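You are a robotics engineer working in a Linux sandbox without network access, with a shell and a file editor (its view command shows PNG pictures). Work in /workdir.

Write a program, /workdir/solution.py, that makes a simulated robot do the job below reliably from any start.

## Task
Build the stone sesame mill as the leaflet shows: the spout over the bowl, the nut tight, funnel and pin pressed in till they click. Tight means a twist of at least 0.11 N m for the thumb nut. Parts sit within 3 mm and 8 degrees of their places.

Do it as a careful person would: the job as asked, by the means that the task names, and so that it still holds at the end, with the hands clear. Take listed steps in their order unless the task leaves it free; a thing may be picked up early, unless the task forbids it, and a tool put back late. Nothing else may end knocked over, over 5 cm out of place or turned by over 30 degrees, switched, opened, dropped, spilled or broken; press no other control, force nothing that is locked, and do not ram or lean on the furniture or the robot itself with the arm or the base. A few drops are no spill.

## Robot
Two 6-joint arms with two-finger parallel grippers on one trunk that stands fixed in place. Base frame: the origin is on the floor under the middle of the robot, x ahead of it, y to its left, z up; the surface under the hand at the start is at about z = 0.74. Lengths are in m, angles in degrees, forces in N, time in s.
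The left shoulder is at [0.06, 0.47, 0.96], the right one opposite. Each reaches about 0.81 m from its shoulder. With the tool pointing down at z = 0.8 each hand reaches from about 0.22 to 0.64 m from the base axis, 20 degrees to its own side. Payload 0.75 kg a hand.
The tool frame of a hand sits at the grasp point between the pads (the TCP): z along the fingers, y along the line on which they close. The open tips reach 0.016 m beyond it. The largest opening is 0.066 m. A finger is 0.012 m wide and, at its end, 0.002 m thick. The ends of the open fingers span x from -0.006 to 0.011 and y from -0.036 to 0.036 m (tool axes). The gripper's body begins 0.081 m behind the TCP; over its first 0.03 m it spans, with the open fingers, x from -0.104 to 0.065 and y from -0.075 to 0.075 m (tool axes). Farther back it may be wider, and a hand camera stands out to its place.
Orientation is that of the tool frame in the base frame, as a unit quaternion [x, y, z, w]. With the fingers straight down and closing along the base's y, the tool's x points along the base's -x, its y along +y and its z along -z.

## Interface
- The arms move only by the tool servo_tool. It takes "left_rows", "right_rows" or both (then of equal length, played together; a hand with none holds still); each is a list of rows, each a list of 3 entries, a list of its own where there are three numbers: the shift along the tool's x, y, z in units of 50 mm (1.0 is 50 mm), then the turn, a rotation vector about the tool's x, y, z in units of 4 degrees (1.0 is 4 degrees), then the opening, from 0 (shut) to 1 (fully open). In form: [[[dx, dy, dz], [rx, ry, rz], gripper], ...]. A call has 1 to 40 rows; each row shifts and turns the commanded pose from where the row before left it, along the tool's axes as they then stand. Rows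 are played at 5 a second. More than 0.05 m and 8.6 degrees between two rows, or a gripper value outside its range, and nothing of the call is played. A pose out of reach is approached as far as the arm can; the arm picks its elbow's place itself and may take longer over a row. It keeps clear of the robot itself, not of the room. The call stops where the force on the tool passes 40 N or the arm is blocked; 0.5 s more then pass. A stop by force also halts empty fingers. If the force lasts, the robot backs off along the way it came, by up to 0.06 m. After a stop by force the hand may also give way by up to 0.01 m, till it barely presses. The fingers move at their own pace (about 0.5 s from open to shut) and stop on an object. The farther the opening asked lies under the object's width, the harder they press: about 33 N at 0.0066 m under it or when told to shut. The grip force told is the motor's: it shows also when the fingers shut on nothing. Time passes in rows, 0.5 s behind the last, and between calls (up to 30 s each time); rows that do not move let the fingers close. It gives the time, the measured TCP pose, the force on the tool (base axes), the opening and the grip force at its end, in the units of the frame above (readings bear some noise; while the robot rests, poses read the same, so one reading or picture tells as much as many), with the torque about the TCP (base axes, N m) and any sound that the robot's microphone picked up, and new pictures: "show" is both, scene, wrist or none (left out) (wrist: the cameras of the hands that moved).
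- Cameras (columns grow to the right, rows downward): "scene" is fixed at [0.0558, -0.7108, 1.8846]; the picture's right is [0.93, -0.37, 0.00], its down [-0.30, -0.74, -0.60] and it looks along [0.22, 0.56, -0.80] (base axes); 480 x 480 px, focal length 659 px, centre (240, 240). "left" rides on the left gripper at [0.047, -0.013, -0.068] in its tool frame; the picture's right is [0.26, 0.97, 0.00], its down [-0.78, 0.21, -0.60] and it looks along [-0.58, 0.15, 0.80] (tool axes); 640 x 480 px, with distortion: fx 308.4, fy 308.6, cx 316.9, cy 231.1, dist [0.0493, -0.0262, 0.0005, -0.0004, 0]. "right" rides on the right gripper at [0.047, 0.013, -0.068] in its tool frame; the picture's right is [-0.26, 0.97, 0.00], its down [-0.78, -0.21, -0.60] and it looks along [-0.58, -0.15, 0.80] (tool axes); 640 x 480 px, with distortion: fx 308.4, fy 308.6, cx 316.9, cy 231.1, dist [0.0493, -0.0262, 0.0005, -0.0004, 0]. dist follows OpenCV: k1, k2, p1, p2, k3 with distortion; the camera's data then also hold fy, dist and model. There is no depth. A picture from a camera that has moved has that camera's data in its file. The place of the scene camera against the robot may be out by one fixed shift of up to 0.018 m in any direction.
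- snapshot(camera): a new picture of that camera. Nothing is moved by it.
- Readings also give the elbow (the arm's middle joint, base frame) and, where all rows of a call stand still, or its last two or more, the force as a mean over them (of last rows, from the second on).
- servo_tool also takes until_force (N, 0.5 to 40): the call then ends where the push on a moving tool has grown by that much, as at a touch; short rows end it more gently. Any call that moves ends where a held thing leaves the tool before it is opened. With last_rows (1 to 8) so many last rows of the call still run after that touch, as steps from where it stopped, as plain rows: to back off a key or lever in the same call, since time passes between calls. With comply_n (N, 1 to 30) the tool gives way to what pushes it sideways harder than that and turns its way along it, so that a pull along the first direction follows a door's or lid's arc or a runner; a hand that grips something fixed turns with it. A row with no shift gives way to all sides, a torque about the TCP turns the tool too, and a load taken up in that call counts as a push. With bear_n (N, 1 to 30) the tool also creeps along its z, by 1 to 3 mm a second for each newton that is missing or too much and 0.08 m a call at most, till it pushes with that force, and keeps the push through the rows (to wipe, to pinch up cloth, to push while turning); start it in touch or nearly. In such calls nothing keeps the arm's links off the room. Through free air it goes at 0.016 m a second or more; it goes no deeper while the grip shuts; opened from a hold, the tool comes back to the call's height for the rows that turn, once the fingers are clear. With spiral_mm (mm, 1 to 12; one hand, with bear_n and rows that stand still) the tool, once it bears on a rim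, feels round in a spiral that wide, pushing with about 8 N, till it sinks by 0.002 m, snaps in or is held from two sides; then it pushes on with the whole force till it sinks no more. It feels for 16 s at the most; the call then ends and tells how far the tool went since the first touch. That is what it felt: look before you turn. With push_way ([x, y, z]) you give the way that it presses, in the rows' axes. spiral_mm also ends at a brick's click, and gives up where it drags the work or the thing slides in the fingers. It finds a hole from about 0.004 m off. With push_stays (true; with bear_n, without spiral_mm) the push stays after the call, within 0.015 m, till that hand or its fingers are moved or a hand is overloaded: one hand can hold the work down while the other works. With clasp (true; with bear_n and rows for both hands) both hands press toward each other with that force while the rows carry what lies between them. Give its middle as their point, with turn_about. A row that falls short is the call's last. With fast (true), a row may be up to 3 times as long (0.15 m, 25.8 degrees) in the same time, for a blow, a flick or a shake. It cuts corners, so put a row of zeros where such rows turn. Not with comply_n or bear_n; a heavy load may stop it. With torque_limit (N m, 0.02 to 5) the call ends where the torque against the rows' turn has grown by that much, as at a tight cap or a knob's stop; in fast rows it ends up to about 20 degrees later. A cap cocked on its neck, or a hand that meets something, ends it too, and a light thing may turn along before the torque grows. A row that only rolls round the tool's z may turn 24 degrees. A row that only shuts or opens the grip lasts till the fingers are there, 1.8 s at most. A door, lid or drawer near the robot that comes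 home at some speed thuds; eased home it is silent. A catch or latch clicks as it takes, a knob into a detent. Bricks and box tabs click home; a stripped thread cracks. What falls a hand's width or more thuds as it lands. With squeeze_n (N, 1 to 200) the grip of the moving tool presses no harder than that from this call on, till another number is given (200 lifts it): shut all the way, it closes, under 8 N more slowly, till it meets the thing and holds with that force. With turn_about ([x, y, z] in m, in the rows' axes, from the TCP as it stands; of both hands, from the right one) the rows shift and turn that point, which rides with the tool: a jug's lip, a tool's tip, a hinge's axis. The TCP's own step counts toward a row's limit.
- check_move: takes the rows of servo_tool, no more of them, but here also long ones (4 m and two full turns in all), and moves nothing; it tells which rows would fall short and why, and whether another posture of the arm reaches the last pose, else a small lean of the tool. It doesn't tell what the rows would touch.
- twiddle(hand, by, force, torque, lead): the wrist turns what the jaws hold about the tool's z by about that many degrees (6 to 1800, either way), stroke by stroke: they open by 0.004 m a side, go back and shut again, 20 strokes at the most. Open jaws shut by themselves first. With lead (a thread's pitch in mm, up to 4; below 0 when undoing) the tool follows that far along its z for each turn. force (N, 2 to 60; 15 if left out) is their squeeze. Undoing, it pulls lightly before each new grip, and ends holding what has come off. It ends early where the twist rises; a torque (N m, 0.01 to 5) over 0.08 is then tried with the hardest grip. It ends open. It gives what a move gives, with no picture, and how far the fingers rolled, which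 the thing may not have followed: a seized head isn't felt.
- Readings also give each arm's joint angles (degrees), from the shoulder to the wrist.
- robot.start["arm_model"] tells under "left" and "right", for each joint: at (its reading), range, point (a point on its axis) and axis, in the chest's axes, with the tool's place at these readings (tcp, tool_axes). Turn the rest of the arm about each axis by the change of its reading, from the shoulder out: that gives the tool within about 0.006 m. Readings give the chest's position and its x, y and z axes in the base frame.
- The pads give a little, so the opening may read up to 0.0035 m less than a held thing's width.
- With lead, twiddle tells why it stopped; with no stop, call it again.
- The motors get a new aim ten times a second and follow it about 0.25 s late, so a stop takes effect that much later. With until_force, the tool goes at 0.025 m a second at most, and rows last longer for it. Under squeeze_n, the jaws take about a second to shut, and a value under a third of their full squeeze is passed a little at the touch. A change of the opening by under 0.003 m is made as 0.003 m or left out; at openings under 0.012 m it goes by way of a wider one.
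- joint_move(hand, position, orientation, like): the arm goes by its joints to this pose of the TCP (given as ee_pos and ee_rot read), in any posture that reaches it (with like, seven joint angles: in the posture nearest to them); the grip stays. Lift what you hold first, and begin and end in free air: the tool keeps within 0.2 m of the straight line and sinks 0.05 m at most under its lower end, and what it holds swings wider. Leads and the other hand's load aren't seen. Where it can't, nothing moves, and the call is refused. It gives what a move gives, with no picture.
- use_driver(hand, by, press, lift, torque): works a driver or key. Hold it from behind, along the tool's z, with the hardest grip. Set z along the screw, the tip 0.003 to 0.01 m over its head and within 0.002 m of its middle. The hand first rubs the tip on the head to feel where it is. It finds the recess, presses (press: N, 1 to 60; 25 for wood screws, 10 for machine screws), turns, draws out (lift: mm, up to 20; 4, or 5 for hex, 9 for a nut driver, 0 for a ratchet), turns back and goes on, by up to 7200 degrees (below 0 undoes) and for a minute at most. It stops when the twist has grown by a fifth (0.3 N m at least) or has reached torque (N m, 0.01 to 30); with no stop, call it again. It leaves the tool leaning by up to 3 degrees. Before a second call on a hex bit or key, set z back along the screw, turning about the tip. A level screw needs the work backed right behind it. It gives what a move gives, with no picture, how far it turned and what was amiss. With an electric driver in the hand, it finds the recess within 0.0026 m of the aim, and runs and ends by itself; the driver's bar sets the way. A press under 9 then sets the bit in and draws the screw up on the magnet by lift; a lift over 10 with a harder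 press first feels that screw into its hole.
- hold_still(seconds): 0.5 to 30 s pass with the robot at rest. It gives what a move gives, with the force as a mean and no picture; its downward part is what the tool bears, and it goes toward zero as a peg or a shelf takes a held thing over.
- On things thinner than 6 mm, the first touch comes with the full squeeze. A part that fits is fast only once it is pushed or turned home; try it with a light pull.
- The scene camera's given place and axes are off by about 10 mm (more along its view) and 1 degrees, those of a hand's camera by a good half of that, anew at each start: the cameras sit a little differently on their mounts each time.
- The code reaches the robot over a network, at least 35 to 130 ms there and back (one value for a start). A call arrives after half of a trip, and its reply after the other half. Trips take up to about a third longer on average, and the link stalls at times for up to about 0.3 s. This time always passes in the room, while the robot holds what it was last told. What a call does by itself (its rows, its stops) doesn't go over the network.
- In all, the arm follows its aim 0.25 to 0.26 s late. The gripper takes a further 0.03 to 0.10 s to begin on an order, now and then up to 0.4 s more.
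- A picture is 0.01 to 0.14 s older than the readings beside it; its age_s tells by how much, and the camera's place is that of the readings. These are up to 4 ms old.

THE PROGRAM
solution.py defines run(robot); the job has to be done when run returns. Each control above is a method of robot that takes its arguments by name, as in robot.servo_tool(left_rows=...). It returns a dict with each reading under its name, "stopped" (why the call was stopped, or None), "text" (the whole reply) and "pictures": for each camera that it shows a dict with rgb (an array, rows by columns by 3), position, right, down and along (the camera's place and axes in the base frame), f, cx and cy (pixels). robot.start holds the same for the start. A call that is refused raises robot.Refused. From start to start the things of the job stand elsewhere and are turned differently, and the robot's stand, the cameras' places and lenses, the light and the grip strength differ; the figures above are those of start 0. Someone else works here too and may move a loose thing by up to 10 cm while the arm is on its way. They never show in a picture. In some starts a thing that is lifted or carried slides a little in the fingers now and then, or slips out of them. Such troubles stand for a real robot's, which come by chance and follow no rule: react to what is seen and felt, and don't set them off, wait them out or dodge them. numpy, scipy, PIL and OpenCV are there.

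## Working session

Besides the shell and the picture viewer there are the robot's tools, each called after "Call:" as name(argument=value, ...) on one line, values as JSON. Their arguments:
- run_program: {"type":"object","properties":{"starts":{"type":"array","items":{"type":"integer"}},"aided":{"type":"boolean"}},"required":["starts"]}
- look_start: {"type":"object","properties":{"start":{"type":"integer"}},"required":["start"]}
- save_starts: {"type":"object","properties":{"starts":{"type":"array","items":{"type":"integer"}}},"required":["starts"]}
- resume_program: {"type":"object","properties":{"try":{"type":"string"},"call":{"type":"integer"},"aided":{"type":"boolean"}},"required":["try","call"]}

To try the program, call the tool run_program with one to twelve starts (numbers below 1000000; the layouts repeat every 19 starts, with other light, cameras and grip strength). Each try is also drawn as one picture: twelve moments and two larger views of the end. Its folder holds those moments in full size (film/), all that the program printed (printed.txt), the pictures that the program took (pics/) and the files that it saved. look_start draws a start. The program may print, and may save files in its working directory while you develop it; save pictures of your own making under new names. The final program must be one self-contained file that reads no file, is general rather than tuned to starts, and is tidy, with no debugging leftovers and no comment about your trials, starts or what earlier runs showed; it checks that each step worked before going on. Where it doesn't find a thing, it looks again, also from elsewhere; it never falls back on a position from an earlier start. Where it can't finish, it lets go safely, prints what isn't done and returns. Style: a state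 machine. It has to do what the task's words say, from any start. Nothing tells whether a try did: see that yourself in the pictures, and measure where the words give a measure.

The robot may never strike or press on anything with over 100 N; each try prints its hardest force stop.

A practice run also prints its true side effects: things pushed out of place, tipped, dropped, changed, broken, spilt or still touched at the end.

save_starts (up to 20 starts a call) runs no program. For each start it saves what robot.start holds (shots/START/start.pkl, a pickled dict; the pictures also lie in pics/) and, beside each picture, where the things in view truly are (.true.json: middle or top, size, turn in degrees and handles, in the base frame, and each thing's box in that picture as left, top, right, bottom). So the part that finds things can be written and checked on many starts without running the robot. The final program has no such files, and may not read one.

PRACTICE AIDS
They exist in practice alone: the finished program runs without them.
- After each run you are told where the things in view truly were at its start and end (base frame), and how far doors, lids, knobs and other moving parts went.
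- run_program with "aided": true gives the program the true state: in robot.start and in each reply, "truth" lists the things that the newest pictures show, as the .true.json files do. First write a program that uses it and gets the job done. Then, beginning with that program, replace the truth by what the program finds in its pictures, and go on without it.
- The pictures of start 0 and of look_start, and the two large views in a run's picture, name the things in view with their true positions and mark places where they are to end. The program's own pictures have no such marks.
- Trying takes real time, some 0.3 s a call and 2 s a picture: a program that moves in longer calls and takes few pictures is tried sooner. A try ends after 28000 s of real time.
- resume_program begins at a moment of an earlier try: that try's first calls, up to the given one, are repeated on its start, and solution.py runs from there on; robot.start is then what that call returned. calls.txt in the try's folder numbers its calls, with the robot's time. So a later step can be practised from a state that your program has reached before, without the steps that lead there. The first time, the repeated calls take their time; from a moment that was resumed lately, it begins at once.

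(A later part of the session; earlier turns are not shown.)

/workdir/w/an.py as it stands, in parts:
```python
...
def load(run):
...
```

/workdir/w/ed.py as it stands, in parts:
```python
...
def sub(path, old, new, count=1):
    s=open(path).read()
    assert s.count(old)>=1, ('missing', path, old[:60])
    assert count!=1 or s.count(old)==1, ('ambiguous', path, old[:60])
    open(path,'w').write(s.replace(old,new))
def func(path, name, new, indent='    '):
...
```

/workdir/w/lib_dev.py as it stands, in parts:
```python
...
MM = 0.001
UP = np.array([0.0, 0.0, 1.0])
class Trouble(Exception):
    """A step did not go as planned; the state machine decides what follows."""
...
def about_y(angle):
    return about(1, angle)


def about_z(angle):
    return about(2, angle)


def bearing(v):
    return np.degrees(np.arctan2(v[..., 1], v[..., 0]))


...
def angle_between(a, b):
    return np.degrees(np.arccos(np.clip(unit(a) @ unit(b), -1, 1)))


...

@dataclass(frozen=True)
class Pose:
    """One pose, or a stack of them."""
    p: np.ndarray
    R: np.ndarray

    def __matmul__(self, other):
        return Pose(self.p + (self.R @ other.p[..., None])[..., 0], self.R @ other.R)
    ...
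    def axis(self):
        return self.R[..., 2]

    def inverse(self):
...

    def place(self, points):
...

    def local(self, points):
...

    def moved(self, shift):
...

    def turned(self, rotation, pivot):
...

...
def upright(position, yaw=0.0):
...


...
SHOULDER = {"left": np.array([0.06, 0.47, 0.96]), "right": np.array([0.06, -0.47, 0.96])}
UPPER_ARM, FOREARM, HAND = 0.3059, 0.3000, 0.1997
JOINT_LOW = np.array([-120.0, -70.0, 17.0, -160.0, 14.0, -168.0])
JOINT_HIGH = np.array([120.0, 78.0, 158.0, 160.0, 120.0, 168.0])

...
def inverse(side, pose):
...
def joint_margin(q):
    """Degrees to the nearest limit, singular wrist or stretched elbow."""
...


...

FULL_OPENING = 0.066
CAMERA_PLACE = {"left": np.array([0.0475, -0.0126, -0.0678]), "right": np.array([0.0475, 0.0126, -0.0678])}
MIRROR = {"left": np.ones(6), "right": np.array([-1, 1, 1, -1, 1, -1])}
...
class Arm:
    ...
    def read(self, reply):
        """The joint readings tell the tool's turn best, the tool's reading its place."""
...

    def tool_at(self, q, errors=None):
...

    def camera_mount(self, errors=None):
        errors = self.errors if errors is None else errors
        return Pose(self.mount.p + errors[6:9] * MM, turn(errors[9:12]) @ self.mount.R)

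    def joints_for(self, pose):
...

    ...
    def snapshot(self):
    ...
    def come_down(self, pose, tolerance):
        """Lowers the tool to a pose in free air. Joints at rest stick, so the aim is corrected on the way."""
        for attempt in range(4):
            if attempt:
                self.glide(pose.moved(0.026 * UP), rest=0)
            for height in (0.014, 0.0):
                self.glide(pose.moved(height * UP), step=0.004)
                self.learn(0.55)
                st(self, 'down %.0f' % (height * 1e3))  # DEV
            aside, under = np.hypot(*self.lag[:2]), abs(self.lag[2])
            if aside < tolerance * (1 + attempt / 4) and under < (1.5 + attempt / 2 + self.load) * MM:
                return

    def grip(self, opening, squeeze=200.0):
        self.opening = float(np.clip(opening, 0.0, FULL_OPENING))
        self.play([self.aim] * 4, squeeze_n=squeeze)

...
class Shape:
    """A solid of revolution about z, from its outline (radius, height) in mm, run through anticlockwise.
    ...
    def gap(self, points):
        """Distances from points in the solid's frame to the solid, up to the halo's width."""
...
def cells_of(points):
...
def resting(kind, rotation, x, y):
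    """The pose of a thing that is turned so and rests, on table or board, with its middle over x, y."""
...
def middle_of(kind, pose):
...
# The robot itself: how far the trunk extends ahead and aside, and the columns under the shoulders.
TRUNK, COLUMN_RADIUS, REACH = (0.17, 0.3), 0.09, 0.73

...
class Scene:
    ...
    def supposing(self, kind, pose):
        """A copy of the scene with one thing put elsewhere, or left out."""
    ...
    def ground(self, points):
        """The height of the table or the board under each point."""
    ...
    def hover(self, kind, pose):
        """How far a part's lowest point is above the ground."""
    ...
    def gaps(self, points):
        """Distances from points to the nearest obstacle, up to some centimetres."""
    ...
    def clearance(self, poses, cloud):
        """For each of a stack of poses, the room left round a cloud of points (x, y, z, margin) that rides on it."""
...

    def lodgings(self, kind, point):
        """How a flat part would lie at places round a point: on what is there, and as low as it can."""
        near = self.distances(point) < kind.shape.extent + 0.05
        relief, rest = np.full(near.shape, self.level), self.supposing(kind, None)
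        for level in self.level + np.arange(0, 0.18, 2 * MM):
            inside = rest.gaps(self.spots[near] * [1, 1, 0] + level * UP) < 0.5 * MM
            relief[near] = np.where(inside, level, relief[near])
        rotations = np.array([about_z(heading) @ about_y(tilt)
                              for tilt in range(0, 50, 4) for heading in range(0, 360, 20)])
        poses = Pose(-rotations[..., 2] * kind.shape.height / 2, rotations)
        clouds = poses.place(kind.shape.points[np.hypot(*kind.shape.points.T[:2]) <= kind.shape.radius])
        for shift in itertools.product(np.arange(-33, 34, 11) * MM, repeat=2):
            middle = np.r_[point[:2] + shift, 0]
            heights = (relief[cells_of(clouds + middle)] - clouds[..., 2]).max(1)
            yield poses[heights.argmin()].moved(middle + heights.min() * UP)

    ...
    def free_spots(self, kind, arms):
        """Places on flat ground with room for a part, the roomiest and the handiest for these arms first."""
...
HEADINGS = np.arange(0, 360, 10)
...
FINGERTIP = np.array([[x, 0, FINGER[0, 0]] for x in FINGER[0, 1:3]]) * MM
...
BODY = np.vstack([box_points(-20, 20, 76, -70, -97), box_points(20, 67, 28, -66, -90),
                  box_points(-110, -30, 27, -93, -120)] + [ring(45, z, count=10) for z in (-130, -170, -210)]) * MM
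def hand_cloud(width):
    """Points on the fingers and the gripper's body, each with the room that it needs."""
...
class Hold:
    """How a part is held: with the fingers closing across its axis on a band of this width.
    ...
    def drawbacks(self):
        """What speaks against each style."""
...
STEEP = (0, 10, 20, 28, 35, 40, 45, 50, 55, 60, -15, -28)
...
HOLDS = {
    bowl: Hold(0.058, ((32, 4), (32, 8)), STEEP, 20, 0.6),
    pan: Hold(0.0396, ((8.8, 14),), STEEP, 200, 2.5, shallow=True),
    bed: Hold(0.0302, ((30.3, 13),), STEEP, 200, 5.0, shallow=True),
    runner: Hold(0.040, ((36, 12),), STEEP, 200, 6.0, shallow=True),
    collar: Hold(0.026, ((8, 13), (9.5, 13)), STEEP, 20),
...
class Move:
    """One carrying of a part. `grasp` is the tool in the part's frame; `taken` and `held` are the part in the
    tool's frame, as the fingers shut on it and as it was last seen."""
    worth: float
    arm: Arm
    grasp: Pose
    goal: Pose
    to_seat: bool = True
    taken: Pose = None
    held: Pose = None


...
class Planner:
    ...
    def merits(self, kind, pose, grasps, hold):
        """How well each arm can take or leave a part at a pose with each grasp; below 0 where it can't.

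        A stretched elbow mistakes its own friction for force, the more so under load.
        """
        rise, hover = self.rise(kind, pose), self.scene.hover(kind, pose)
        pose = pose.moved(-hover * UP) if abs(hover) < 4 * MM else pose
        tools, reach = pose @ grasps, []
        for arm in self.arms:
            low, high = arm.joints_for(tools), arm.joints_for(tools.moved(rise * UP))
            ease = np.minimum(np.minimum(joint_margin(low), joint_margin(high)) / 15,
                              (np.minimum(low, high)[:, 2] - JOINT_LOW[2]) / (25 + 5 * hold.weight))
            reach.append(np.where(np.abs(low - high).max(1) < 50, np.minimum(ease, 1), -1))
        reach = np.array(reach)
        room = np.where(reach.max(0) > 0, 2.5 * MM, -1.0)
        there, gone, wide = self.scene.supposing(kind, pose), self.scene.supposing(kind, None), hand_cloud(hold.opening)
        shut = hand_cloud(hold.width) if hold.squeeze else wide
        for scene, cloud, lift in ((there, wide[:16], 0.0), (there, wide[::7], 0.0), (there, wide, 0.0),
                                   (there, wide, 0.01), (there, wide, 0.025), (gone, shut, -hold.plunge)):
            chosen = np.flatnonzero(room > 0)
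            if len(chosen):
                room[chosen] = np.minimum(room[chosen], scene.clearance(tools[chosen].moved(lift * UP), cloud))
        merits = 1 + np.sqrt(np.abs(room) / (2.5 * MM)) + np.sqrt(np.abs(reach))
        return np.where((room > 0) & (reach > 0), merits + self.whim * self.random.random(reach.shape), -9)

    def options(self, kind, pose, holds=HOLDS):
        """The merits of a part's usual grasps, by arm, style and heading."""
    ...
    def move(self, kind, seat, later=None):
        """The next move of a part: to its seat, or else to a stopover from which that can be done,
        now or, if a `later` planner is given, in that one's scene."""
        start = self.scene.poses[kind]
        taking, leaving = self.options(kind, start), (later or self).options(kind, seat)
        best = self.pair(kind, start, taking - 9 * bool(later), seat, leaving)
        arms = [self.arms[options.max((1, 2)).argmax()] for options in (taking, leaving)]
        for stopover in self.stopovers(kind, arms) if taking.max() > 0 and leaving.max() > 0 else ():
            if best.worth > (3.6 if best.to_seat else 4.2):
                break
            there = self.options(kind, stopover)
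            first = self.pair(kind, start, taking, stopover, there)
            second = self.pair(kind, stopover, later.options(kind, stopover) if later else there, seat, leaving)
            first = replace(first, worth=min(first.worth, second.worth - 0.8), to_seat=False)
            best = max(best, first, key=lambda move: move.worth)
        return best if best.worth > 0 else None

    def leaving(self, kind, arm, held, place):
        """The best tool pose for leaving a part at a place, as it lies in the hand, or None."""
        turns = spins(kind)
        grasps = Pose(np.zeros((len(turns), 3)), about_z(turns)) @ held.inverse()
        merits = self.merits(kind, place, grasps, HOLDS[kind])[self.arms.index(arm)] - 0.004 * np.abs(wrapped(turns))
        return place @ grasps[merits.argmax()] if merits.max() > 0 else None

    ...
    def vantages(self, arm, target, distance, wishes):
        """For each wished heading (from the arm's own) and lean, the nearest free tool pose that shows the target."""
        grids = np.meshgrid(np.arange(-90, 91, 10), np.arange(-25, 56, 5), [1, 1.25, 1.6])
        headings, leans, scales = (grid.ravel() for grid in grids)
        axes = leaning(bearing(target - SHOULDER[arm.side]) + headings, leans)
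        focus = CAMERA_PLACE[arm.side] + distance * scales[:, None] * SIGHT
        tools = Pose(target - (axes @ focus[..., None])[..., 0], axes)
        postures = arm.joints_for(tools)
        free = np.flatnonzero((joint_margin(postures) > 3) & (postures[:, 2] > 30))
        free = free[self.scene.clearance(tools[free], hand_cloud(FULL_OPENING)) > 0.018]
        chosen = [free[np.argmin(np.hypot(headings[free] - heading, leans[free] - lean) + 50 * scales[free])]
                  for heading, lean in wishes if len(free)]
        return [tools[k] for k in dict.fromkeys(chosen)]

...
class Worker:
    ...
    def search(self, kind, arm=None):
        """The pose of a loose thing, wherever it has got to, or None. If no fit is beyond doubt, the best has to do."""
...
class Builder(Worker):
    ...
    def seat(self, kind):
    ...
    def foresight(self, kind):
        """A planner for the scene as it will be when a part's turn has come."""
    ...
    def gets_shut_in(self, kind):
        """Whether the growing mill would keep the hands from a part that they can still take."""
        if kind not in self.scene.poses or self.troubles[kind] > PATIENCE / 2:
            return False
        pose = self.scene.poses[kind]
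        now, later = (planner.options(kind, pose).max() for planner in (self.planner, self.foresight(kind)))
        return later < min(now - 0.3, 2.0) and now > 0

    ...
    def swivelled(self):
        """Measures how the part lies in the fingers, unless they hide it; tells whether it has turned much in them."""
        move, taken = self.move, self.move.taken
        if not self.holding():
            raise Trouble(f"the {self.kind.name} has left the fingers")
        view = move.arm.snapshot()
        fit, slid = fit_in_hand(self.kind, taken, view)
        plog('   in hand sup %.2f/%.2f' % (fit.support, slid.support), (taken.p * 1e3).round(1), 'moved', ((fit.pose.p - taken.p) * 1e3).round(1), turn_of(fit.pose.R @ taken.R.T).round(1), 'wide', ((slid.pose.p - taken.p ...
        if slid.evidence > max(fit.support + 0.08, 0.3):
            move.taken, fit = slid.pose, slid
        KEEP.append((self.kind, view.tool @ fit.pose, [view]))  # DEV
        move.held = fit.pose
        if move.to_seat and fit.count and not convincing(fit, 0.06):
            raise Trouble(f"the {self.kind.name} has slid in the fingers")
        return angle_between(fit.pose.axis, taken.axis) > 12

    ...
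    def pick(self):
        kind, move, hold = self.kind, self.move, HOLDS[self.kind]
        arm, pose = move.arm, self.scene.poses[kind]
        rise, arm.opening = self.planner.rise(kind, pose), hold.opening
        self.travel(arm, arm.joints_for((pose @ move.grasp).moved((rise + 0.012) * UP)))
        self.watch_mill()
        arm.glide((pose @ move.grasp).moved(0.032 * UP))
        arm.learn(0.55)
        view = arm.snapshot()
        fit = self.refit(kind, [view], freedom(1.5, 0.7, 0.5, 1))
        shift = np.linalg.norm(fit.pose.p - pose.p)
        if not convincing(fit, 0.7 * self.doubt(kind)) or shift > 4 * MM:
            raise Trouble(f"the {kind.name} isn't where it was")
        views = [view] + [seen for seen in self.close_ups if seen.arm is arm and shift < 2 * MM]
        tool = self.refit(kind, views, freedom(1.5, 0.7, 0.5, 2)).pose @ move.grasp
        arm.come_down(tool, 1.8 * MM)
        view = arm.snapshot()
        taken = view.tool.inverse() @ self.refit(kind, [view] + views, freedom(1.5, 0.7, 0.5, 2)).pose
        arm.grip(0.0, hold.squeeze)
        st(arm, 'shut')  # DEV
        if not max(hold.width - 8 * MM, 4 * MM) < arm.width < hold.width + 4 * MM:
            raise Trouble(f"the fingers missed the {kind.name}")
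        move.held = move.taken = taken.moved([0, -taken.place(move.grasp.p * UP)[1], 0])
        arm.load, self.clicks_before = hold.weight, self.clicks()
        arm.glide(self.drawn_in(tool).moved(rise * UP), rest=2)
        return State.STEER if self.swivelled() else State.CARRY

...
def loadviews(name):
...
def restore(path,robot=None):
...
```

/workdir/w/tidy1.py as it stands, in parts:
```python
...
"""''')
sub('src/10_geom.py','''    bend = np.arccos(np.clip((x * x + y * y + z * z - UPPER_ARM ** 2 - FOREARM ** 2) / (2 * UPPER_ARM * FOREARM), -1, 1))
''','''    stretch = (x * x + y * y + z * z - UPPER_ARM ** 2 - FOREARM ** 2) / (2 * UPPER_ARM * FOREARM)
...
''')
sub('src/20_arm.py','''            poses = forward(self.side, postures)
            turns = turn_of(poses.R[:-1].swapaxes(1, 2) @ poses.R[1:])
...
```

```bash
cd /workdir; sed -n 1,110p src/40_shape.py; cat > w/g2.py <<'E'
import glob
exec(open('w/lib_dev.py').read())
plog=print
W,s=restore(sorted(glob.glob('runs/047_start149/ck/*PLAN_funnel*'))[0])
L=W.arms[0]
for q in ([-44.2,73.,36.5,34.,36.4,-50.],[-44.8,75.7,35.9,35.8,33.5,-52.7]):
    q=np.array(q); t=L.tool_at(q); w=t.p-HAND*t.axis
    print('wrist',w.round(3),'gap of centre',W.scene.gaps(w[None])*1e3,'model clearance',W.scene.supposing(funnel,None).clearance(L.tool_at(q[None]),np.c_[BODY,np.full(len(BODY),.007)])*1e3)
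out=[]
for d in sorted(glob.glob('runs/04[1245]_start*')):
    try: arms,V,D=loadviews(d+'/v.pkl')
    except Exception as e: continue
    b=D['truth'].get('mill base')
    if not b: continue
    B=np.array(b['centre'])-about_z(b['yaw'])[:,0]*.035-[0,0,.086]
    for k,v in enumerate(V):
        t=v.tool; w=t.p-HAND*t.axis; q=v.q+v.arm.errors[:6]; f=(about_z(q[0])@about_y(q[1]+q[2]))[:,2]
        P=np.vstack([w+np.linspace(0,.08,9)[:,None]*t.axis,w-np.linspace(0,.3,31)[:,None]*f])
        g=np.hypot(np.hypot(*(P-B)[:,:2].T),np.maximum(P[:,2]-B[2]-.172,0))
        out.append((round(g.min()*1e3),d[5:],k,int(g.argmin()),v.q.round(0)))
for o in sorted(out,key=lambda o:o[0])[:25]: print(o)
print(len(out))
E
python w/g2.py
```

```text
# ---------------------------------------------------------------- shapes

def ring(radius, height, x=0.0, count=24):
    angles = np.linspace(0, 2 * np.pi, count + 1)
    return np.c_[x + radius * np.cos(angles), radius * np.sin(angles), np.full(count + 1, height)]


def rectangle(x0, x1, half_width, height):
    return np.array([[x0, -half_width, height], [x1, -half_width, height], [x1, half_width, height],
                     [x0, half_width, height], [x0, -half_width, height]], float)


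def pieces(starts, ends, spacing):
    """Middles, directions and line numbers of the short pieces that lines divide into."""
    counts = np.maximum(np.round(np.linalg.norm(ends - starts, axis=1) / spacing), 1).astype(int)
    line = np.repeat(np.arange(len(counts)), counts)
    share = (np.arange(len(line)) - np.repeat(np.cumsum(counts) - counts, counts) + 0.5) / counts[line]
    return starts[line] + share[:, None] * (ends - starts)[line], unit(ends - starts)[line], line


class Shape:
    """A solid of revolution about z, from its outline (radius, height) in mm, run through anticlockwise.

    `wires` are further sharp edges, each a polyline with the direction it can be seen from. `blocks` are
    further solids, each an upright prism: x, y, half length, half width, added radius, top. `notch` is the
    half angle about the x axis in which the outermost rim is missing.
    """

    CELL, HALO = 0.25 * MM, 0.04

    def __init__(self, outline, wires=(), blocks=(), notch=0.0):
        self.outline = np.array(outline or [(0, 0), (0, 1), (0, 2)], float) * MM
        self.radius, self.height = self.outline.max(0)
        self.notch, self.blocks = notch, np.array(blocks, float).reshape(-1, 6) * MM
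        self.extent = max([self.radius] + [np.hypot(abs(x) + a, abs(y) + b) + r for x, y, a, b, r, _ in self.blocks])
        along = np.roll(self.outline, -1, 0) - self.outline
        self.normals = unit(np.c_[along[:, 1], -along[:, 0]])
        lines = [(a * MM, b * MM, facing) for wire, facing in wires
                 for a, b in zip(np.array(wire, float), np.array(wire, float)[1:])]
        self.wires = np.array(lines, float).reshape(-1, 3, 3)
        self.wire_length = np.linalg.norm(self.wires[:, 1] - self.wires[:, 0], axis=1).sum()
        inside = np.zeros(np.int32(np.array([self.height, self.radius]) / self.CELL) + 4, np.uint8)
        cv2.fillPoly(inside, [np.int32(np.round(self.outline / self.CELL + [0, 1]))], 1)
        self.core = ndimage.distance_transform_edt(inside) > 2.5
        halo = round(self.HALO / self.CELL)
        outside = 1 - np.pad(inside, ((halo, halo), (0, halo)))
        self.distances = np.float32(ndimage.distance_transform_edt(outside) * self.CELL)

    def gap(self, points):
        """Distances from points in the solid's frame to the solid, up to the halo's width."""
        x, y, z = points.T
        rows = np.clip((z + self.HALO) / self.CELL + 1.5, 0, self.distances.shape[0] - 1).astype(int)
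        columns = np.minimum(np.hypot(x, y) / self.CELL + 0.5, self.distances.shape[1] - 1).astype(int)
        gap = self.distances[rows, columns]
        for bx, by, length, width, radius, top in self.blocks:
            beside = np.hypot(np.maximum(np.abs(x - bx) - length, 0), np.maximum(np.abs(y - by) - width, 0)) - radius
            gap = np.minimum(gap, np.hypot(np.maximum(beside, 0), np.maximum(np.maximum(z - top, -z), 0)))
        return gap

    def hides(self, points, eye):
        """Which points the solid hides from the eye; both are in the solid's frame."""
        direction = unit(eye - points)
        size = np.hypot(self.radius, self.height / 2)
        middle = ((np.array([0, 0, self.height / 2]) - points) * direction).sum(1)
        first = np.clip(middle - size, 0.001, None)
        last = np.clip(middle + size, first, np.linalg.norm(eye - points, axis=1))
        steps = first[:, None] + (last - first)[:, None] * np.linspace(0, 1, 48) ** 1.6
        probes = points[:, None] + steps[..., None] * direction[:, None]
        rows = np.clip(probes[..., 2] / self.CELL + 1.5, 0, self.core.shape[0] - 1).astype(int)
        columns = np.clip(np.hypot(probes[..., 0], probes[..., 1]) / self.CELL + 0.5, 0, self.core.shape[1] - 1)
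        return self.core[rows, columns.astype(int)].any(1)

    def edges(self, eye, spacing):
        """Points and directions along the contours and sharp edges seen from the eye, and which are wires."""
        (r, z), (nr, nz) = self.outline.T, self.normals.T
        reach, toward = np.hypot(eye[0], eye[1]), np.arctan2(eye[1], eye[0])
        counts = np.where(r > 0, np.maximum(2 * np.pi * r / spacing, 12), 0).astype(int)
        corner = np.repeat(np.arange(len(r)), counts)
        angle = 2 * np.pi * (np.arange(len(corner)) - np.repeat(np.cumsum(counts) - counts, counts)) / counts[corner]
        front = [nr[k] * (reach * np.cos(angle - toward) - r[corner]) + nz[k] * (eye[2] - z[corner]) > 0
                 for k in (corner - 1, corner)]
        bend = nr[corner - 1] * nz[corner] - nz[corner - 1] * nr[corner]
        keep = ((front[0] != front[1]) & (bend > 0)) | (front[0] & front[1] & (bend > 0.85))
        keep &= (np.cos(angle) <= np.cos(np.radians(self.notch))) | (r[corner] < 0.7 * self.radius)
        corner, angle = corner[keep], angle[keep]
        circles = np.c_[r[corner] * np.cos(angle), r[corner] * np.sin(angle), z[corner]]
        tangents = np.c_[-np.sin(angle), np.cos(angle), np.zeros(len(angle))]
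        walls = np.flatnonzero(nr > 0.2)
        grazing = (r - nz * (eye[2] - z) / np.maximum(nr, 0.2))[walls] / reach
        walls, offset = np.tile(walls[np.abs(grazing) < 1], 2), np.arccos(grazing[np.abs(grazing) < 1])
        angle = toward + np.r_[offset, -offset]
        starts, ends = (np.c_[r[k] * np.cos(angle), r[k] * np.sin(angle), z[k]] for k in (walls, (walls + 1) % len(r)))
        long = np.linalg.norm(ends - starts, axis=1) > 0.6 * spacing
        sides, side_tangents, _ = pieces(starts[long], ends[long], spacing)
        wires = self.wires[((eye - self.wires[:, 0]) * self.wires[:, 2]).sum(1) > 0]
        wire_points, wire_tangents, _ = pieces(wires[:, 0], wires[:, 1], spacing)
        points = np.vstack([circles, sides, wire_points])
        seen = ~self.hides(points, eye)
        wired = np.arange(len(points)) >= len(circles) + len(sides)
        return points[seen], np.vstack([tangents, side_tangents, wire_tangents])[seen], wired[seen]

    @cached_property
    def points(self):
        """Points spread over the surface."""
        corners, spacing = np.c_[self.outline, np.zeros(len(self.outline))], 2 * MM + self.radius / 15
        circles = np.vstack([corners, pieces(corners, np.roll(corners, -1, 0), spacing)[0]])
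        frames = [rectangle(x - a, x + a, b, z) for x, _, a, b, _, top in self.blocks for z in (0.7 * top, top)]
        return np.vstack([ring(r, z, count=int(2 * np.pi * r / spacing) + 1) for r, z, _ in circles] + frames)


wrist [0.478 0.074 0.95 ] gap of centre [44.4185] model clearance [4.1046]
wrist [0.474 0.069 0.925] gap of centre [27.1132] model clearance [3.25]
(52, '045_start130', 10, 11, array([-39.,  75.,  37.,   6.,  30., -41.]))
(56, '042_start111', 12, 11, array([-39.,  75.,  37.,   5.,  30., -38.]))
(65, '045_start130', 11, 10, array([-40.,  72.,  38.,   7.,  33., -41.]))
(69, '042_start111', 13, 1, array([-39.,  72.,  37.,   5.,  33., -39.]))
(69, '045_start130', 9, 2, array([-39.,  72.,  39.,   4.,  32., -38.]))
(74, '042_start111', 11, 2, array([-39.,  71.,  38.,   4.,  33., -37.]))
(78, '042_start111', 7, 11, array([-39.,  74.,  30.,   8.,  46., -17.]))
(79, '045_start130', 7, 12, array([-39.,  75.,  30.,  10.,  47., -17.]))
(96, '042_start111', 9, 6, array([-37.,  71.,  32.,   1.,  53.,  -2.]))
(102, '044_start120', 37, 8, array([ 37.,  66.,  50.,  20.,  26., -24.]))
(103, '044_start120', 38, 8, array([ 37.,  63.,  50.,  17.,  29., -21.]))
(104, '044_start103', 17, 8, array([  53.,   67.,   33.,    5.,   83., -154.]))
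(104, '044_start120', 36, 8, array([ 37.,  62.,  50.,  18.,  29., -22.]))
(104, '044_start120', 77, 8, array([ 36.,  66.,  50.,  22.,  27., -28.]))
(105, '044_start120', 76, 8, array([ 36.,  63.,  50.,  21.,  30., -26.]))
(105, '044_start120', 78, 8, array([ 36.,  63.,  49.,  20.,  30., -25.]))
(106, '044_start103', 16, 8, array([  53.,   65.,   38.,    3.,   79., -152.]))
(106, '044_start120', 57, 8, array([ 36.,  66.,  49.,  23.,  28., -29.]))
(106, '044_start120', 58, 8, array([ 36.,  64.,  48.,  21.,  31., -27.]))
(106, '045_start134', 14, 8, array([ 38.,  55.,  55., -12.,  69.,  74.]))
(108, '044_start120', 56, 8, array([ 36.,  63.,  50.,  21.,  30., -27.]))
(109, '044_start93', 27, 8, array([ -50.,   53.,   67.,   -3.,   60., -141.]))
(110, '044_start93', 63, 8, array([ -50.,   53.,   67.,   -3.,   60., -152.]))
(110, '045_start139', 14, 8, array([ 35.,  62.,  49.,  27.,  32., -36.]))
(111, '044_start93', 39, 8, array([-51.,  53.,  66.,  -3.,  61., 152.]))
4068
```

```bash
cd /workdir; python - <<'E'
import glob,re,numpy as np
rows=[]
for f in sorted(glob.glob('runs/0[34]*_start*/log.txt')):
    L=open(f).read().split('\n'); state=''
    for i,l in enumerate(L):
        if l[:1].isupper(): state=l
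        if 'down 0 lag' in l and 'down' not in L[i+1]:
            v=np.array(re.search(r'lag \[(.*?)\]',l).group(1).split(),float)
            rows.append((np.hypot(*v[:2]),v[2],f[5:-8],state[:30]))
a=np.array([r[:2] for r in rows]); print(len(a),np.percentile(a[:,0],[50,90,99,99.9]),np.percentile(a[:,1],[.1,1,50,99,99.9]))
for r in sorted(rows,key=lambda r:-np.hypot(r[0],r[1]))[:30]: print('%.1f %.1f %s %s'%r)
E
```

```text
2045 [0.82462113 1.5        1.95285322 2.37472745] [-3.4824 -1.8     0.3     3.056   6.3472]
0.7 9.7 030_start39 ENTER runner stone n 208 t 497
0.7 8.3 035_start91 ENTER runner stone n 205 t 506
1.0 6.4 034_start73 ENTER thumb nut n 314 t 688
0.5 -5.3 042_start114 ENTER runner stone n 187 t 510
0.8 5.2 035_start82 ENTER thumb nut n 396 t 779
0.4 -4.6 045_start132 ENTER runner stone n 191 t 479
1.8 4.0 045_start134 ENTER furrowed stone n 194 t 5
2.3 3.7 042_start104 ENTER catch pan n 159 t 456
0.7 4.3 042_start104 ENTER brass collar n 274 t 648
1.8 3.7 045_start129 ENTER furrowed stone n 151 t 4
0.9 4.0 042_start113 ENTER furrowed stone n 156 t 4
0.8 4.0 042_start111 ENTER brass collar n 282 t 680
0.9 3.9 036_start94 TIGHTEN thumb nut n 311 t 645
1.8 -3.5 042_start114 ENTER furrowed stone n 151 t 4
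0.4 3.8 033_start59 ENTER wooden grip n 1005 t 183
0.5 3.7 045_start134 ENTER runner stone n 232 t 579
2.0 3.1 045_start138 ENTER furrowed stone n 165 t 4
1.9 3.1 045_start139 ENTER runner stone n 250 t 613
1.2 3.4 042_start114 ENTER thumb nut n 282 t 679
1.6 3.2 042_start105 ENTER thumb nut n 276 t 665
1.0 3.4 035_start91 ENTER runner stone n 205 t 506
1.7 3.0 034_start76 ENTER brass collar n 259 t 581
1.6 3.0 033_start57 ENTER funnel n 610 t 1185
1.7 2.9 042_start105 ENTER runner stone n 184 t 522
0.4 3.3 036_start92 ENTER furrowed stone n 178 t 4
0.9 3.2 042_start115 ENTER runner stone n 317 t 793
1.3 -3.0 034_start71 ENTER wooden grip n 716 t 1481
1.5 2.9 036_start97 TIGHTEN thumb nut n 489 t 929
1.2 3.0 039_start99 TRY -1 0 lag [ 0.8 -1.2  1.7] 
1.8 2.6 045_start133 ENTER furrowed stone n 153 t 4
```

```bash
cd /workdir; python - <<'E'
import glob,re,numpy as np
A={}
for f in sorted(glob.glob('runs/0[34]*_start*/log.txt')):
    L=open(f).read().split('\n'); k=0
    for i,l in enumerate(L):
        if 'down 0 lag' in l:
            v=np.array(re.search(r'lag \[(.*?)\]',l).group(1).split(),float)
            A.setdefault(k,[]).append((np.hypot(*v[:2]),v[2])); k+=1
        elif 'down 14' not in l: k=0
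for k,a in A.items():
    a=np.array(a); print(k,len(a),np.percentile(a[:,0],[50,90,99,100]).round(1),np.percentile(a[:,1],[0,1,50,99,100]).round(1))
E
grep -n "HALO\|\.gaps(\|\.clearance(" src/*.py; cat w/ed.py
```

```text
0 2045 [1.1 2.2 3.6 5.5] [-11.3  -4.6   0.3   4.8   7.8]
1 799 [0.9 1.8 2.9 4.7] [-5.9 -3.6  0.5  6.   9.6]
2 230 [0.8 1.5 2.1 3.2] [-5.1 -3.3  1.1  6.7  9.3]
3 55 [0.8 1.4 1.7 1.7] [-3.  -2.4  2.4  8.9  9.7]
src/40_shape.py:29:    CELL, HALO = 0.25 * MM, 0.04
src/40_shape.py:45:        halo = round(self.HALO / self.CELL)
src/40_shape.py:52:        rows = np.clip((z + self.HALO) / self.CELL + 1.5, 0, self.distances.shape[0] - 1).astype(int)
src/55_scene.py:96:        return (self.gaps(points.reshape(-1, 3)).reshape(points.shape[:2]) - cloud[:, 3]).min(1)
src/55_scene.py:103:            inside = rest.gaps(self.spots[near] * [1, 1, 0] + level * UP) < 0.5 * MM
src/55_scene.py:129:        taken = self.supposing(kind, None).gaps(over).reshape(ground.shape) < 2 * MM
src/60_plan.py:130:        blocked = [lift for lift in np.arange(0.03, 0.16, 0.004) if rest.gaps(points + lift * UP).min() < 0.014]
src/60_plan.py:154:                room[chosen] = np.minimum(room[chosen], scene.clearance(tools[chosen].moved(lift * UP), cloud))
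src/60_plan.py:184:                if self.scene.supposing(kind, None).gaps(pose.moved(0.01 * UP).place(kind.shape.points)).min() > 7 * MM:
src/60_plan.py:246:        free = free[self.scene.clearance(tools[free], hand_cloud(FULL_OPENING)) > 0.018]
src/60_plan.py:258:            room = scene.clearance(tools, cloud)
src/80_build.py:248:        if not arm.opening or self.scene.clearance(arm.tool_at([arm.q]), hand_cloud(arm.width))[0] < 0.015:
import sys
def sub(path, old, new, count=1):
    s=open(path).read()
    assert s.count(old)>=1, ('missing', path, old[:60])
    assert count!=1 or s.count(old)==1, ('ambiguous', path, old[:60])
    open(path,'w').write(s.replace(old,new))
def func(path, name, new, indent='    '):
    "replaces the def of that name"
    import re
    import textwrap
    if new and new.strip('\n').startswith(('def','@')): new=textwrap.indent(new,indent)
    s=open(path).read()
    m=re.search(r'^%sdef %s\(.*?(?=^%s\S|^\S|\Z)'%(indent,name,indent) if indent else r'^def %s\(.*?(?=^\S|\Z)'%name, s, re.S|re.M)
    assert m, name
    tail=re.search(r'\n*$', m.group(0)).group(0)
    open(path,'w').write(s[:m.start()]+new.strip('\n')+tail+s[m.end():] if new else s[:m.start()]+s[m.end():])
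```

```bash
cd /workdir; python - <<'E'
exec(open('w/ed.py').read())
sub('src/40_shape.py','CELL, HALO = 0.25 * MM, 0.04','CELL, HALO = 0.25 * MM, 0.065')
func('src/55_scene.py','gaps','''
def gaps_to_things(self, points, within):
    """Distances from points to the nearest thing, as far as they are within the given one."""
    gaps = np.ones(len(points))
    for kind, pose in self.poses.items():
        size = np.hypot(kind.shape.extent, kind.shape.height / 2) + within
        top = max(pose.p[2], pose.place([0, 0, kind.shape.height])[2]) + 0.025 + within
        near = np.flatnonzero(points[:, 2] < top)
        near = near[(np.abs(points[near, :2] - middle_of(kind, pose)[:2]) < size).all(1)]
        gaps[near] = np.minimum(gaps[near], kind.shape.gap(pose.local(points[near])))
    return gaps

def gaps(self, points):
    """Distances from points to the nearest obstacle, up to some centimetres."""
    gaps = np.minimum(points[:, 2] - self.level, 0.5 * (points[:, 2] - self.clutter[cells_of(points)]))
    gaps = np.minimum(gaps, np.maximum(points[:, 0] - TRUNK[0], np.abs(points[:, 1]) - TRUNK[1]))
    for shoulder in SHOULDER.values():
        gaps = np.minimum(gaps, np.hypot(*(points - shoulder)[:, :2].T) - COLUMN_RADIUS)
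    return np.minimum(gaps, self.gaps_to_things(points, 0.025))
''')
sub('src/55_scene.py','''    def lodgings(self''','''    def link_room(self, arm, postures):
        """For each of a stack of postures, the room left between the things and the wrist and forearm."""
        points = arm.links_at(postures)
        return self.gaps_to_things(points.reshape(-1, 3), Shape.HALO).reshape(points.shape[:2]).min(1) - LINK_RADIUS

    def lodgings(self''')
sub('src/20_arm.py','FULL_OPENING = 0.066\n','FULL_OPENING, LINK_RADIUS = 0.066, 0.042\n')
sub('src/20_arm.py','''    def camera_mount(self''','''    def links_at(self, postures):
        """Points along the middle of the wrist and the forearm, for each of a stack of postures."""
        tools, (waist, lift, bend) = self.tool_at(postures), postures.T[:3]
        forearms, steps = (about_z(waist) @ about_y(lift + bend))[:, None, :, 2], np.arange(0, 0.16, 0.025)[:, None]
        from_wrist = np.concatenate([steps[1:4] * tools.axis[:, None], -steps * forearms], 1)
        return (tools.p - HAND * tools.axis)[:, None] + from_wrist

    def camera_mount(self''')
sub('src/20_arm.py','''        """Lowers the tool to a pose in free air. Joints at rest stick, so the aim is corrected on the way."""
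        for attempt''','''        """Lowers the tool to a pose in free air. Joints at rest stick, so the aim is corrected on the way."""
        sag = self.sag.copy()
        for attempt''')
sub('src/20_arm.py','''under < (1.5 + attempt / 2 + self.load) * MM:
                return
''','''under < (1.5 + attempt / 2 + self.load) * MM:
                return
            if attempt and aside > 6.5 * MM:
                self.sag = sag
                raise Trouble(f"something keeps the {self.side} hand from its aim")
''')
sub('src/60_plan.py','''        tools, reach = pose @ grasps, []
''','''        there, gone, wide = self.scene.supposing(kind, pose), self.scene.supposing(kind, None), hand_cloud(hold.opening)
        tools, reach = pose @ grasps, []
''')
sub('src/60_plan.py','''            reach.append(np.where(np.abs(low - high).max(1) < 50, np.minimum(ease, 1), -1))
''','''            able = (ease > 0) & (np.abs(low - high).max(1) < 50)
            able[able] = gone.link_room(arm, low[able]) > 0
            reach.append(np.where(able, np.minimum(ease, 1), -1))
''')
sub('src/60_plan.py','''-1.0)
        there, gone, wide = self.scene.supposing(kind, pose), self.scene.supposing(kind, None), hand_cloud(hold.opening)
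''','''-1.0)
''')
sub('src/60_plan.py','''(postures[:, 2] > 30))
''','''(postures[:, 2] > 30))
        free = free[self.scene.link_room(arm, postures[free]) > 0.01]
''')
sub('src/60_plan.py','room = scene.clearance(tools, cloud)\n','room = np.minimum(scene.clearance(tools, cloud), scene.link_room(arm, postures))\n')
E
cat src/*.py w/dev.py > w/lib_dev.py; cat > w/g3.py <<'E'
import glob,sys
exec(open(sys.argv[1]).read())
plog=print
W,s=restore(sorted(glob.glob('runs/047_start149/ck/*PLAN_funnel*'))[0])
F=W.scene.poses[funnel]
t=time.time()
for k in range(6):
    W.scene.poses[funnel]=F.turned(about_z(4*(k-2)),middle_of(funnel,F))
    m=W.planner.move(funnel,W.seat(funnel),W.foresight(funnel))
    q=m.arm.joints_for(W.scene.poses[funnel]@m.grasp)
    print(k,'%.2f'%m.worth,m.arm.side,q.round(0),(W.scene.link_room(m.arm,q[None])*1e3).round(0) if hasattr(Scene,'link_room') else '',(W.planner.options(funnel,W.scene.poses[funnel])>0).sum((1,2)))
print(time.time()-t)
if hasattr(Scene,'link_room'): print(W.scene.link_room(W.arms[0],np.zeros((0,6))), W.scene.link_room(W.arms[0],np.array([[-44.8,75.7,35.9,35.8,33.5,-52.7]])))
E
python w/g3.py w/lib_dev.py; cat w/src_bak15/*.py w/dev.py > w/lib_old.py; python w/g3.py w/lib_old.py
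```

```text
0 4.96 left [-39.  77.  33.   5.  35. -23.] [13.] [8 0]
1 4.92 left [-40.  76.  34.  10.  35. -31.] [5.] [8 0]
2 4.80 left [-39.  75.  37.   4.  30. -37.] [10.] [5 0]
3 4.78 left [-40.  75.  36.  10.  31. -46.] [2.] [5 0]
4 4.52 left [-40.  78.  30.   7.  39. -47.] [9.] [3 0]
5 4.47 left [-39.  74.  38.   3.  29. -54.] [9.] [2 0]
7.375669717788696
[] [-0.0187]
0 5.00 left [-42.  74.  42.  28.  25. -37.]  [12  0]
1 4.92 left [-40.  76.  34.  10.  35. -31.]  [8 0]
2 4.80 left [-39.  75.  37.   4.  30. -37.]  [8 0]
3 4.88 left [-45.  77.  34.  38.  36. -57.]  [7 0]
4 4.52 left [-40.  78.  30.   7.  39. -47.]  [3 0]
5 4.66 left [-42.  76.  35.  21.  34. -63.]  [5 0]
7.3115234375
```

```bash
cd /workdir; ls shots | tr '\n' ' '; cat > w/g4.py <<'E'
import glob,json,numpy as np
out={}
for s in range(19):
    fs=glob.glob(f'shots/{s}/pics/*.true.json')
    T={}
    for f in fs:
        d=json.load(open(f)); d=d if isinstance(d,list) else d.get('things',d)
        for t in d: T[t['name']]=t
    for n,t in T.items():
        c=np.array(t.get('centre',t.get('middle')))
        out.setdefault(n,[]).append((round(min(np.hypot(c[0]-.06,c[1]-.47),np.hypot(c[0]-.06,c[1]+.47)),3),s))
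for n,v in out.items(): print(n,len(v),sorted(v)[::-1][:6])
E
python w/g4.py; python - <<'E'
import pickle
d=pickle.load(open('/workdir/shots/0/start.pkl','rb'))
print([(j['at'],j['range']) for j in d['arm_model']['left']['joints']] if 'joints' in d['arm_model']['left'] else d['arm_model']['left'])
E
```

```text
0 1 10 11 12 13 14 15 16 17 18 2 3 4 5 6 7 8 9 mill base 19 [(np.float64(0.646), 2), (np.float64(0.634), 6), (np.float64(0.613), 18), (np.float64(0.607), 15), (np.float64(0.602), 13), (np.float64(0.6), 9)]
sesame bowl 19 [(np.float64(0.605), 5), (np.float64(0.593), 17), (np.float64(0.56), 1), (np.float64(0.523), 12), (np.float64(0.522), 18), (np.float64(0.491), 0)]
catch pan 19 [(np.float64(0.442), 1), (np.float64(0.404), 13), (np.float64(0.404), 2), (np.float64(0.396), 15), (np.float64(0.388), 18), (np.float64(0.379), 11)]
furrowed millstone 18 [(np.float64(0.586), 13), (np.float64(0.57), 6), (np.float64(0.57), 4), (np.float64(0.566), 1), (np.float64(0.552), 2), (np.float64(0.54), 11)]
runner stone 19 [(np.float64(0.594), 1), (np.float64(0.587), 6), (np.float64(0.561), 18), (np.float64(0.553), 11), (np.float64(0.549), 2), (np.float64(0.544), 13)]
brass collar 19 [(np.float64(0.612), 13), (np.float64(0.577), 11), (np.float64(0.516), 8), (np.float64(0.515), 17), (np.float64(0.515), 16), (np.float64(0.515), 3)]
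wooden grip 19 [(np.float64(0.48), 7), (np.float64(0.468), 13), (np.float64(0.463), 14), (np.float64(0.459), 16), (np.float64(0.455), 8), (np.float64(0.442), 11)]
thumb nut 19 [(np.float64(0.7), 16), (np.float64(0.571), 15), (np.float64(0.538), 2), (np.float64(0.509), 18), (np.float64(0.503), 14), (np.float64(0.478), 3)]
copper funnel 19 [(np.float64(0.716), 16), (np.float64(0.681), 0), (np.float64(0.618), 6), (np.float64(0.603), 2), (np.float64(0.597), 12), (np.float64(0.553), 9)]
handle pin 19 [(np.float64(0.521), 13), (np.float64(0.511), 0), (np.float64(0.492), 7), (np.float64(0.49), 14), (np.float64(0.484), 5), (np.float64(0.484), 1)]
mill fittings board 19 [(np.float64(0.513), 13), (np.float64(0.49), 6), (np.float64(0.488), 7), (np.float64(0.478), 2), (np.float64(0.47), 17), (np.float64(0.47), 16)]
millstone board 19 [(np.float64(0.497), 1), (np.float64(0.489), 6), (np.float64(0.459), 11), (np.float64(0.457), 13), (np.float64(0.457), 2), (np.float64(0.438), 18)]
sesame mill leaflet 6 [(np.float64(0.837), 16), (np.float64(0.835), 14), (np.float64(0.811), 0), (np.float64(0.798), 12), (np.float64(0.797), 10), (np.float64(0.769), 3)]
{'at': [41.86, 12.24, 0.0, 81.87, -0.01, 86.8, 41.65], 'range': [[-175.0, 175.0], [-104.0, 70.0], [0.0, 0.0], [2.0, 178.0], [-175.0, 175.0], [-105.0, 126.0], [-175.0, 175.0]], 'point': [[0.06, 0.47, -0.048], [0.06, 0.47, 0.0], [0.06, 0.47, 0.0], [0.1507, 0.3887, 0.2806], [0.2993, 0.2556, 0.2662], [0.3736, 0.1891, 0.2591], [0.3724, 0.1902, 0.1543]], 'axis': [[0.0, 0.0, -1.0], [0.6673, 0.7448, 0.0], [0.0, 0.0, 0.0], [0.6673, 0.7448, 0.0], [-0.7429, 0.6656, 0.0716], [0.6673, 0.7448, 0.0001], [0.0118, -0.0107, 0.9999]], 'slides': [False, False, False, False, False, False, False], 'tcp': [0.3713, 0.1912, 0.0594], 'tool_axes': [[-0.9999, 0.0028,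 0.011], [0.0029, 0.9999, 0.0107], [-0.011, 0.0107, -0.9999]]}
```

```bash
cd /workdir; nproc; cat > w/g5.py <<'E'
import glob,sys
exec(open('w/lib_dev.py').read())
plog=print
W,s=restore(sorted(glob.glob('runs/047_start149/ck/*PLAN_funnel*'))[0])
W.scene.poses.pop(nut); W.scene.clutter*=0
for lim in (78,80):
  JOINT_HIGH[1]=lim
  for kind,tilt in ((funnel,71),(nut,0),(collar,0),(pin,96),(grip,0),(grip,90),(bowl,0)):
    row=[]
    for d in (.66,.68,.70,.71,.72,.73,.74,.75):
        ok=[]
        for yaw in range(0,360,30) if tilt else (0,):
            x,y=SHOULDER['left'][:2]+d*about_z(-25)[:2,0]
            p=resting(kind,about_z(yaw)@about_y(tilt),x,y); p=p.moved(-W.scene.hover(kind,p)*UP)
            ok.append(W.planner.options(kind,p).max()>0)
        row.append('%.2f'%np.mean(ok))
    print(lim,kind.name,tilt,row)
E
python w/g5.py
```

```text
2
78 funnel 71 ['1.00', '1.00', '0.83', '0.58', '0.25', '0.25', '0.08', '0.00']
78 thumb nut 0 ['1.00', '1.00', '1.00', '1.00', '1.00', '0.00', '0.00', '0.00']
78 brass collar 0 ['1.00', '1.00', '1.00', '1.00', '1.00', '0.00', '0.00', '0.00']
78 handle pin 96 ['1.00', '0.67', '0.17', '0.17', '0.08', '0.08', '0.00', '0.00']
78 wooden grip 0 ['1.00', '1.00', '1.00', '1.00', '1.00', '1.00', '0.00', '0.00']
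78 wooden grip 90 ['0.33', '0.25', '0.25', '0.17', '0.17', '0.08', '0.00', '0.00']
78 bowl 0 ['1.00', '1.00', '1.00', '1.00', '1.00', '1.00', '0.00', '0.00']
80 funnel 71 ['1.00', '1.00', '0.83', '0.75', '0.50', '0.25', '0.17', '0.00']
80 thumb nut 0 ['1.00', '1.00', '1.00', '1.00', '1.00', '1.00', '0.00', '0.00']
80 brass collar 0 ['1.00', '1.00', '1.00', '1.00', '1.00', '1.00', '0.00', '0.00']
80 handle pin 96 ['1.00', '0.67', '0.25', '0.17', '0.17', '0.08', '0.00', '0.00']
80 wooden grip 0 ['1.00', '1.00', '1.00', '1.00', '1.00', '1.00', '1.00', '0.00']
80 wooden grip 90 ['0.42', '0.33', '0.25', '0.17', '0.17', '0.17', '0.08', '0.00']
80 bowl 0 ['1.00', '1.00', '1.00', '1.00', '1.00', '1.00', '1.00', '0.00']
```

```bash
cd /workdir; cp -r src w/src_bak16; python - <<'E'
exec(open('w/ed.py').read())
sub('src/10_geom.py','120.0, 78.0, 158.0','120.0, 80.0, 158.0')
sub('src/55_scene.py','0.09, 0.73','0.09, 0.745')
sub('src/60_plan.py','''

@dataclass
class Move:
    """One carrying of a part. `grasp` is the tool in the part's frame; `taken` and `held` are the part in the
    tool's frame, as the fingers shut on it and as it was last seen."""
''','''# A small part that none of its grasps reaches is pinched any which way; the height is that above the ground.
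PINCH = Hold(0.055, ((3, 16.5), (6, 16.5)), STEEP, 15, shallow=True)


@dataclass
class Move:
    """One carrying of a part. `grasp` is the tool in the part's frame; `taken` and `held` are the part in the
    tool's frame, as the fingers shut on it and as it was last seen."""
''')
sub('src/60_plan.py','''    to_seat: bool = True
''','''    to_seat: bool = True
    pinched: bool = False
''')
sub('src/60_plan.py','''    def leaving(self''','''    def fetching(self, kind):
        """A move that pinches a small part and only brings it to a handier place; or None."""
        start = self.scene.poses[kind]
        middle = middle_of(kind, start)
        grasps = start.inverse() @ upright([*middle[:2], self.scene.ground(middle)]) @ PINCH.grasps
        merits = self.merits(kind, start, grasps, PINCH) - PINCH.drawbacks.repeat(len(HEADINGS))
        side, best = np.unravel_index(merits.argmax(), merits.shape)
        arm, shoulder = self.arms[side], SHOULDER[self.arms[side].side]
        for spot in self.scene.free_spots(kind, [arm]) if kind.small and merits.max() > 0 else ():
            goal = start.turned(about_z(bearing(spot - shoulder) - bearing(middle - shoulder)), middle)
            goal = goal.moved(spot - middle)
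            goal = goal.moved(-self.scene.hover(kind, goal) * UP)
            if self.merits(kind, goal, grasps[[best]], PINCH)[side] > 0:
                return Move(merits.max(), arm, grasps[best], goal, to_seat=False, pinched=True)
        return None

    def leaving(self''')
sub('src/60_plan.py','return best if best.worth > 0 else None','return best if best.worth > 0 else self.fetching(kind)')
sub('src/80_build.py','''        return later < min(now - 0.3, 2.0) and now > 0''','''        return later < min(now - 0.3, 2.0) if now > 0 else later < 0 and self.planner.fetching(kind) is not None''')
sub('src/80_build.py','''        view = move.arm.snapshot()
        fit, slid''','''        if move.pinched:
            return False
        view = move.arm.snapshot()
        fit, slid''')
sub('src/80_build.py','kind, move, hold = self.kind, self.move, HOLDS[self.kind]','kind, move, hold = self.kind, self.move, PINCH if self.move.pinched else HOLDS[self.kind]')
sub('src/80_build.py','''        if not max(hold.width - 8 * MM, 4 * MM) < arm.width < hold.width + 4 * MM:''','''        if arm.width < 4 * MM or not (move.pinched or -8 * MM < arm.width - hold.width < 4 * MM):''')
E
cat src/*.py w/dev.py > w/lib_dev.py; cat > w/g5.py <<'E'
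import glob,sys
exec(open('w/lib_dev.py').read())
plog=print
W,s=restore(sorted(glob.glob('runs/047_start149/ck/*PLAN_funnel*'))[0])
W.scene.poses.pop(nut); W.scene.clutter*=0
for kind,tilt in ((funnel,71),(pin,96),(grip,90)):
    row=[]
    for d in (.68,.70,.71,.72,.73,.74):
        ok=[]
        for yaw in range(0,360,30) if tilt else (0,):
            x,y=SHOULDER['left'][:2]+d*about_z(-25)[:2,0]
            p=resting(kind,about_z(yaw)@about_y(tilt),x,y); p=p.moved(-W.scene.hover(kind,p)*UP)
            old=W.scene.poses[kind]; W.scene.poses[kind]=p
            m=W.planner.options(kind,p).max()>0 or W.planner.fetching(kind)
            if m is not True and m and yaw==60 and d==.71:
                t=p@m.grasp; print(t.p,middle_of(kind,p),angle_between(t.axis,-UP),bearing(t.axis),t.place(FINGERTIP)[:,2]-W.scene.level,m.goal.p,m.worth)
            ok.append(bool(m)); W.scene.poses[kind]=old
        row.append('%.2f'%np.mean(ok))
    print(kind.name,tilt,row)
E
python w/g5.py
```

```text
funnel 71 ['1.00', '1.00', '0.75', '0.50', '0.25', '0.17']
handle pin 96 ['1.00', '1.00', '0.17', '0.17', '0.08', '0.00']
wooden grip 90 ['1.00', '1.00', '0.17', '0.17', '0.17', '0.08']
```

```bash
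cd /workdir; cat > w/g6.py <<'E'
import glob,sys
exec(open('w/lib_dev.py').read())
plog=print
W,s=restore(sorted(glob.glob('runs/047_start149/ck/*PLAN_funnel*'))[0])
W.scene.poses.pop(nut); W.scene.clutter*=0
kind=funnel; P=W.planner
for d in (.70,.71,.72,.73):
    x,y=SHOULDER['left'][:2]+d*about_z(-25)[:2,0]
    start=resting(kind,about_z(60)@about_y(71),x,y); start=start.moved(-W.scene.hover(kind,start)*UP); W.scene.poses[kind]=start
    middle=middle_of(kind,start)
    tools=upright([*middle[:2],W.scene.ground(middle)])@PINCH.grasps
    grasps=start.inverse()@tools
    q=W.arms[0].joints_for(tools); ok=joint_margin(q)>0
    m=P.merits(kind,start,grasps,PINCH)
    print(d,middle.round(3),ok.sum(),(m>0).sum())
    for k in np.flatnonzero(ok)[:6]: print('  ',q[k].round(0),STEEP[k//36%12],(W.scene.clearance(tools[[k]],hand_cloud(.066))*1e3).round(1),m[0,k])
E
python w/g6.py
```

```text
0.7 [0.694 0.174 0.752] 61 40
   [-23.  79.  28. -14.  40.  26.] 35 [2.] 2.1009722041028165
   [-25.  78.  32.  -4.  36.   8.] 35 [2.] 2.2753067740856054
   [-27.  78.  32.   8.  36. -11.] 35 [2.] 2.275227090311211
   [-29.  79.  28.  18.  40. -29.] 35 [2.] 2.1004899361892377
   [-31.  79.  31.  33.  38. -52.] 40 [2.] 2.143372055798701
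   [-20.  79.  31. -30.  38.  48.] 40 [2.] 2.144040347062977
0.71 [0.703 0.17  0.752] 44 28
   [-22.  79.  31. -20.  33.  31.] 40 [2.] 2.126304736334485
   [-25.  78.  34.  -6.  29.  10.] 40 [2.] 2.29608863118616
   [-27.  78.  34.  10.  29. -14.] 40 [2.] 2.2960102500844615
   [-29.  79.  31.  23.  33. -34.] 40 [2.] 2.1258608168540087
   [-32.  80.  32.  42.  35. -60.] 45 [2.] 1.948681819526722
   [-20.  80.  32. -38.  35.  56.] 45 [2.] 1.951893724979043
0.72 [0.713 0.166 0.752] 24 12
   [-22.  80.  33. -28.  28.  38.] 45 [2.] 2.041985264627275
   [-24.  78.  36. -10.  22.  14.] 45 [2.] 2.2635460573380333
   [-27.  78.  36.  14.  22. -17.] 45 [2.] 2.2634566286088296
   [-29.  80.  33.  31.  28. -42.] 45 [2.] 2.0412512892560026
   [-22.  78.  39. -44.  21.  54.] 50 [2.] 2.2787887835534
   [-30.  78.  39.  47.  21. -58.] 50 [2.] 2.2785336181044302
0.73 [0.722 0.161 0.752] 12 4
   [-24.  79.  37. -17.  15.  21.] 50 [2.] 2.1739108387485504
   [-27.  79.  37.  21.  15. -24.] 50 [2.] 2.1737862499765983
   [-21.  79.  39. -61.  18.  71.] 55 [-4.2] -9.0
   [-30.  79.  39.  64.  18. -75.] 55 [-4.2] -9.0
   [-21.  79.  43. -89.  17. 100.] 60 [-13.] -9.0
   [ -31.   79.   43.   93.   17. -103.] 60 [-13.] -9.0
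```

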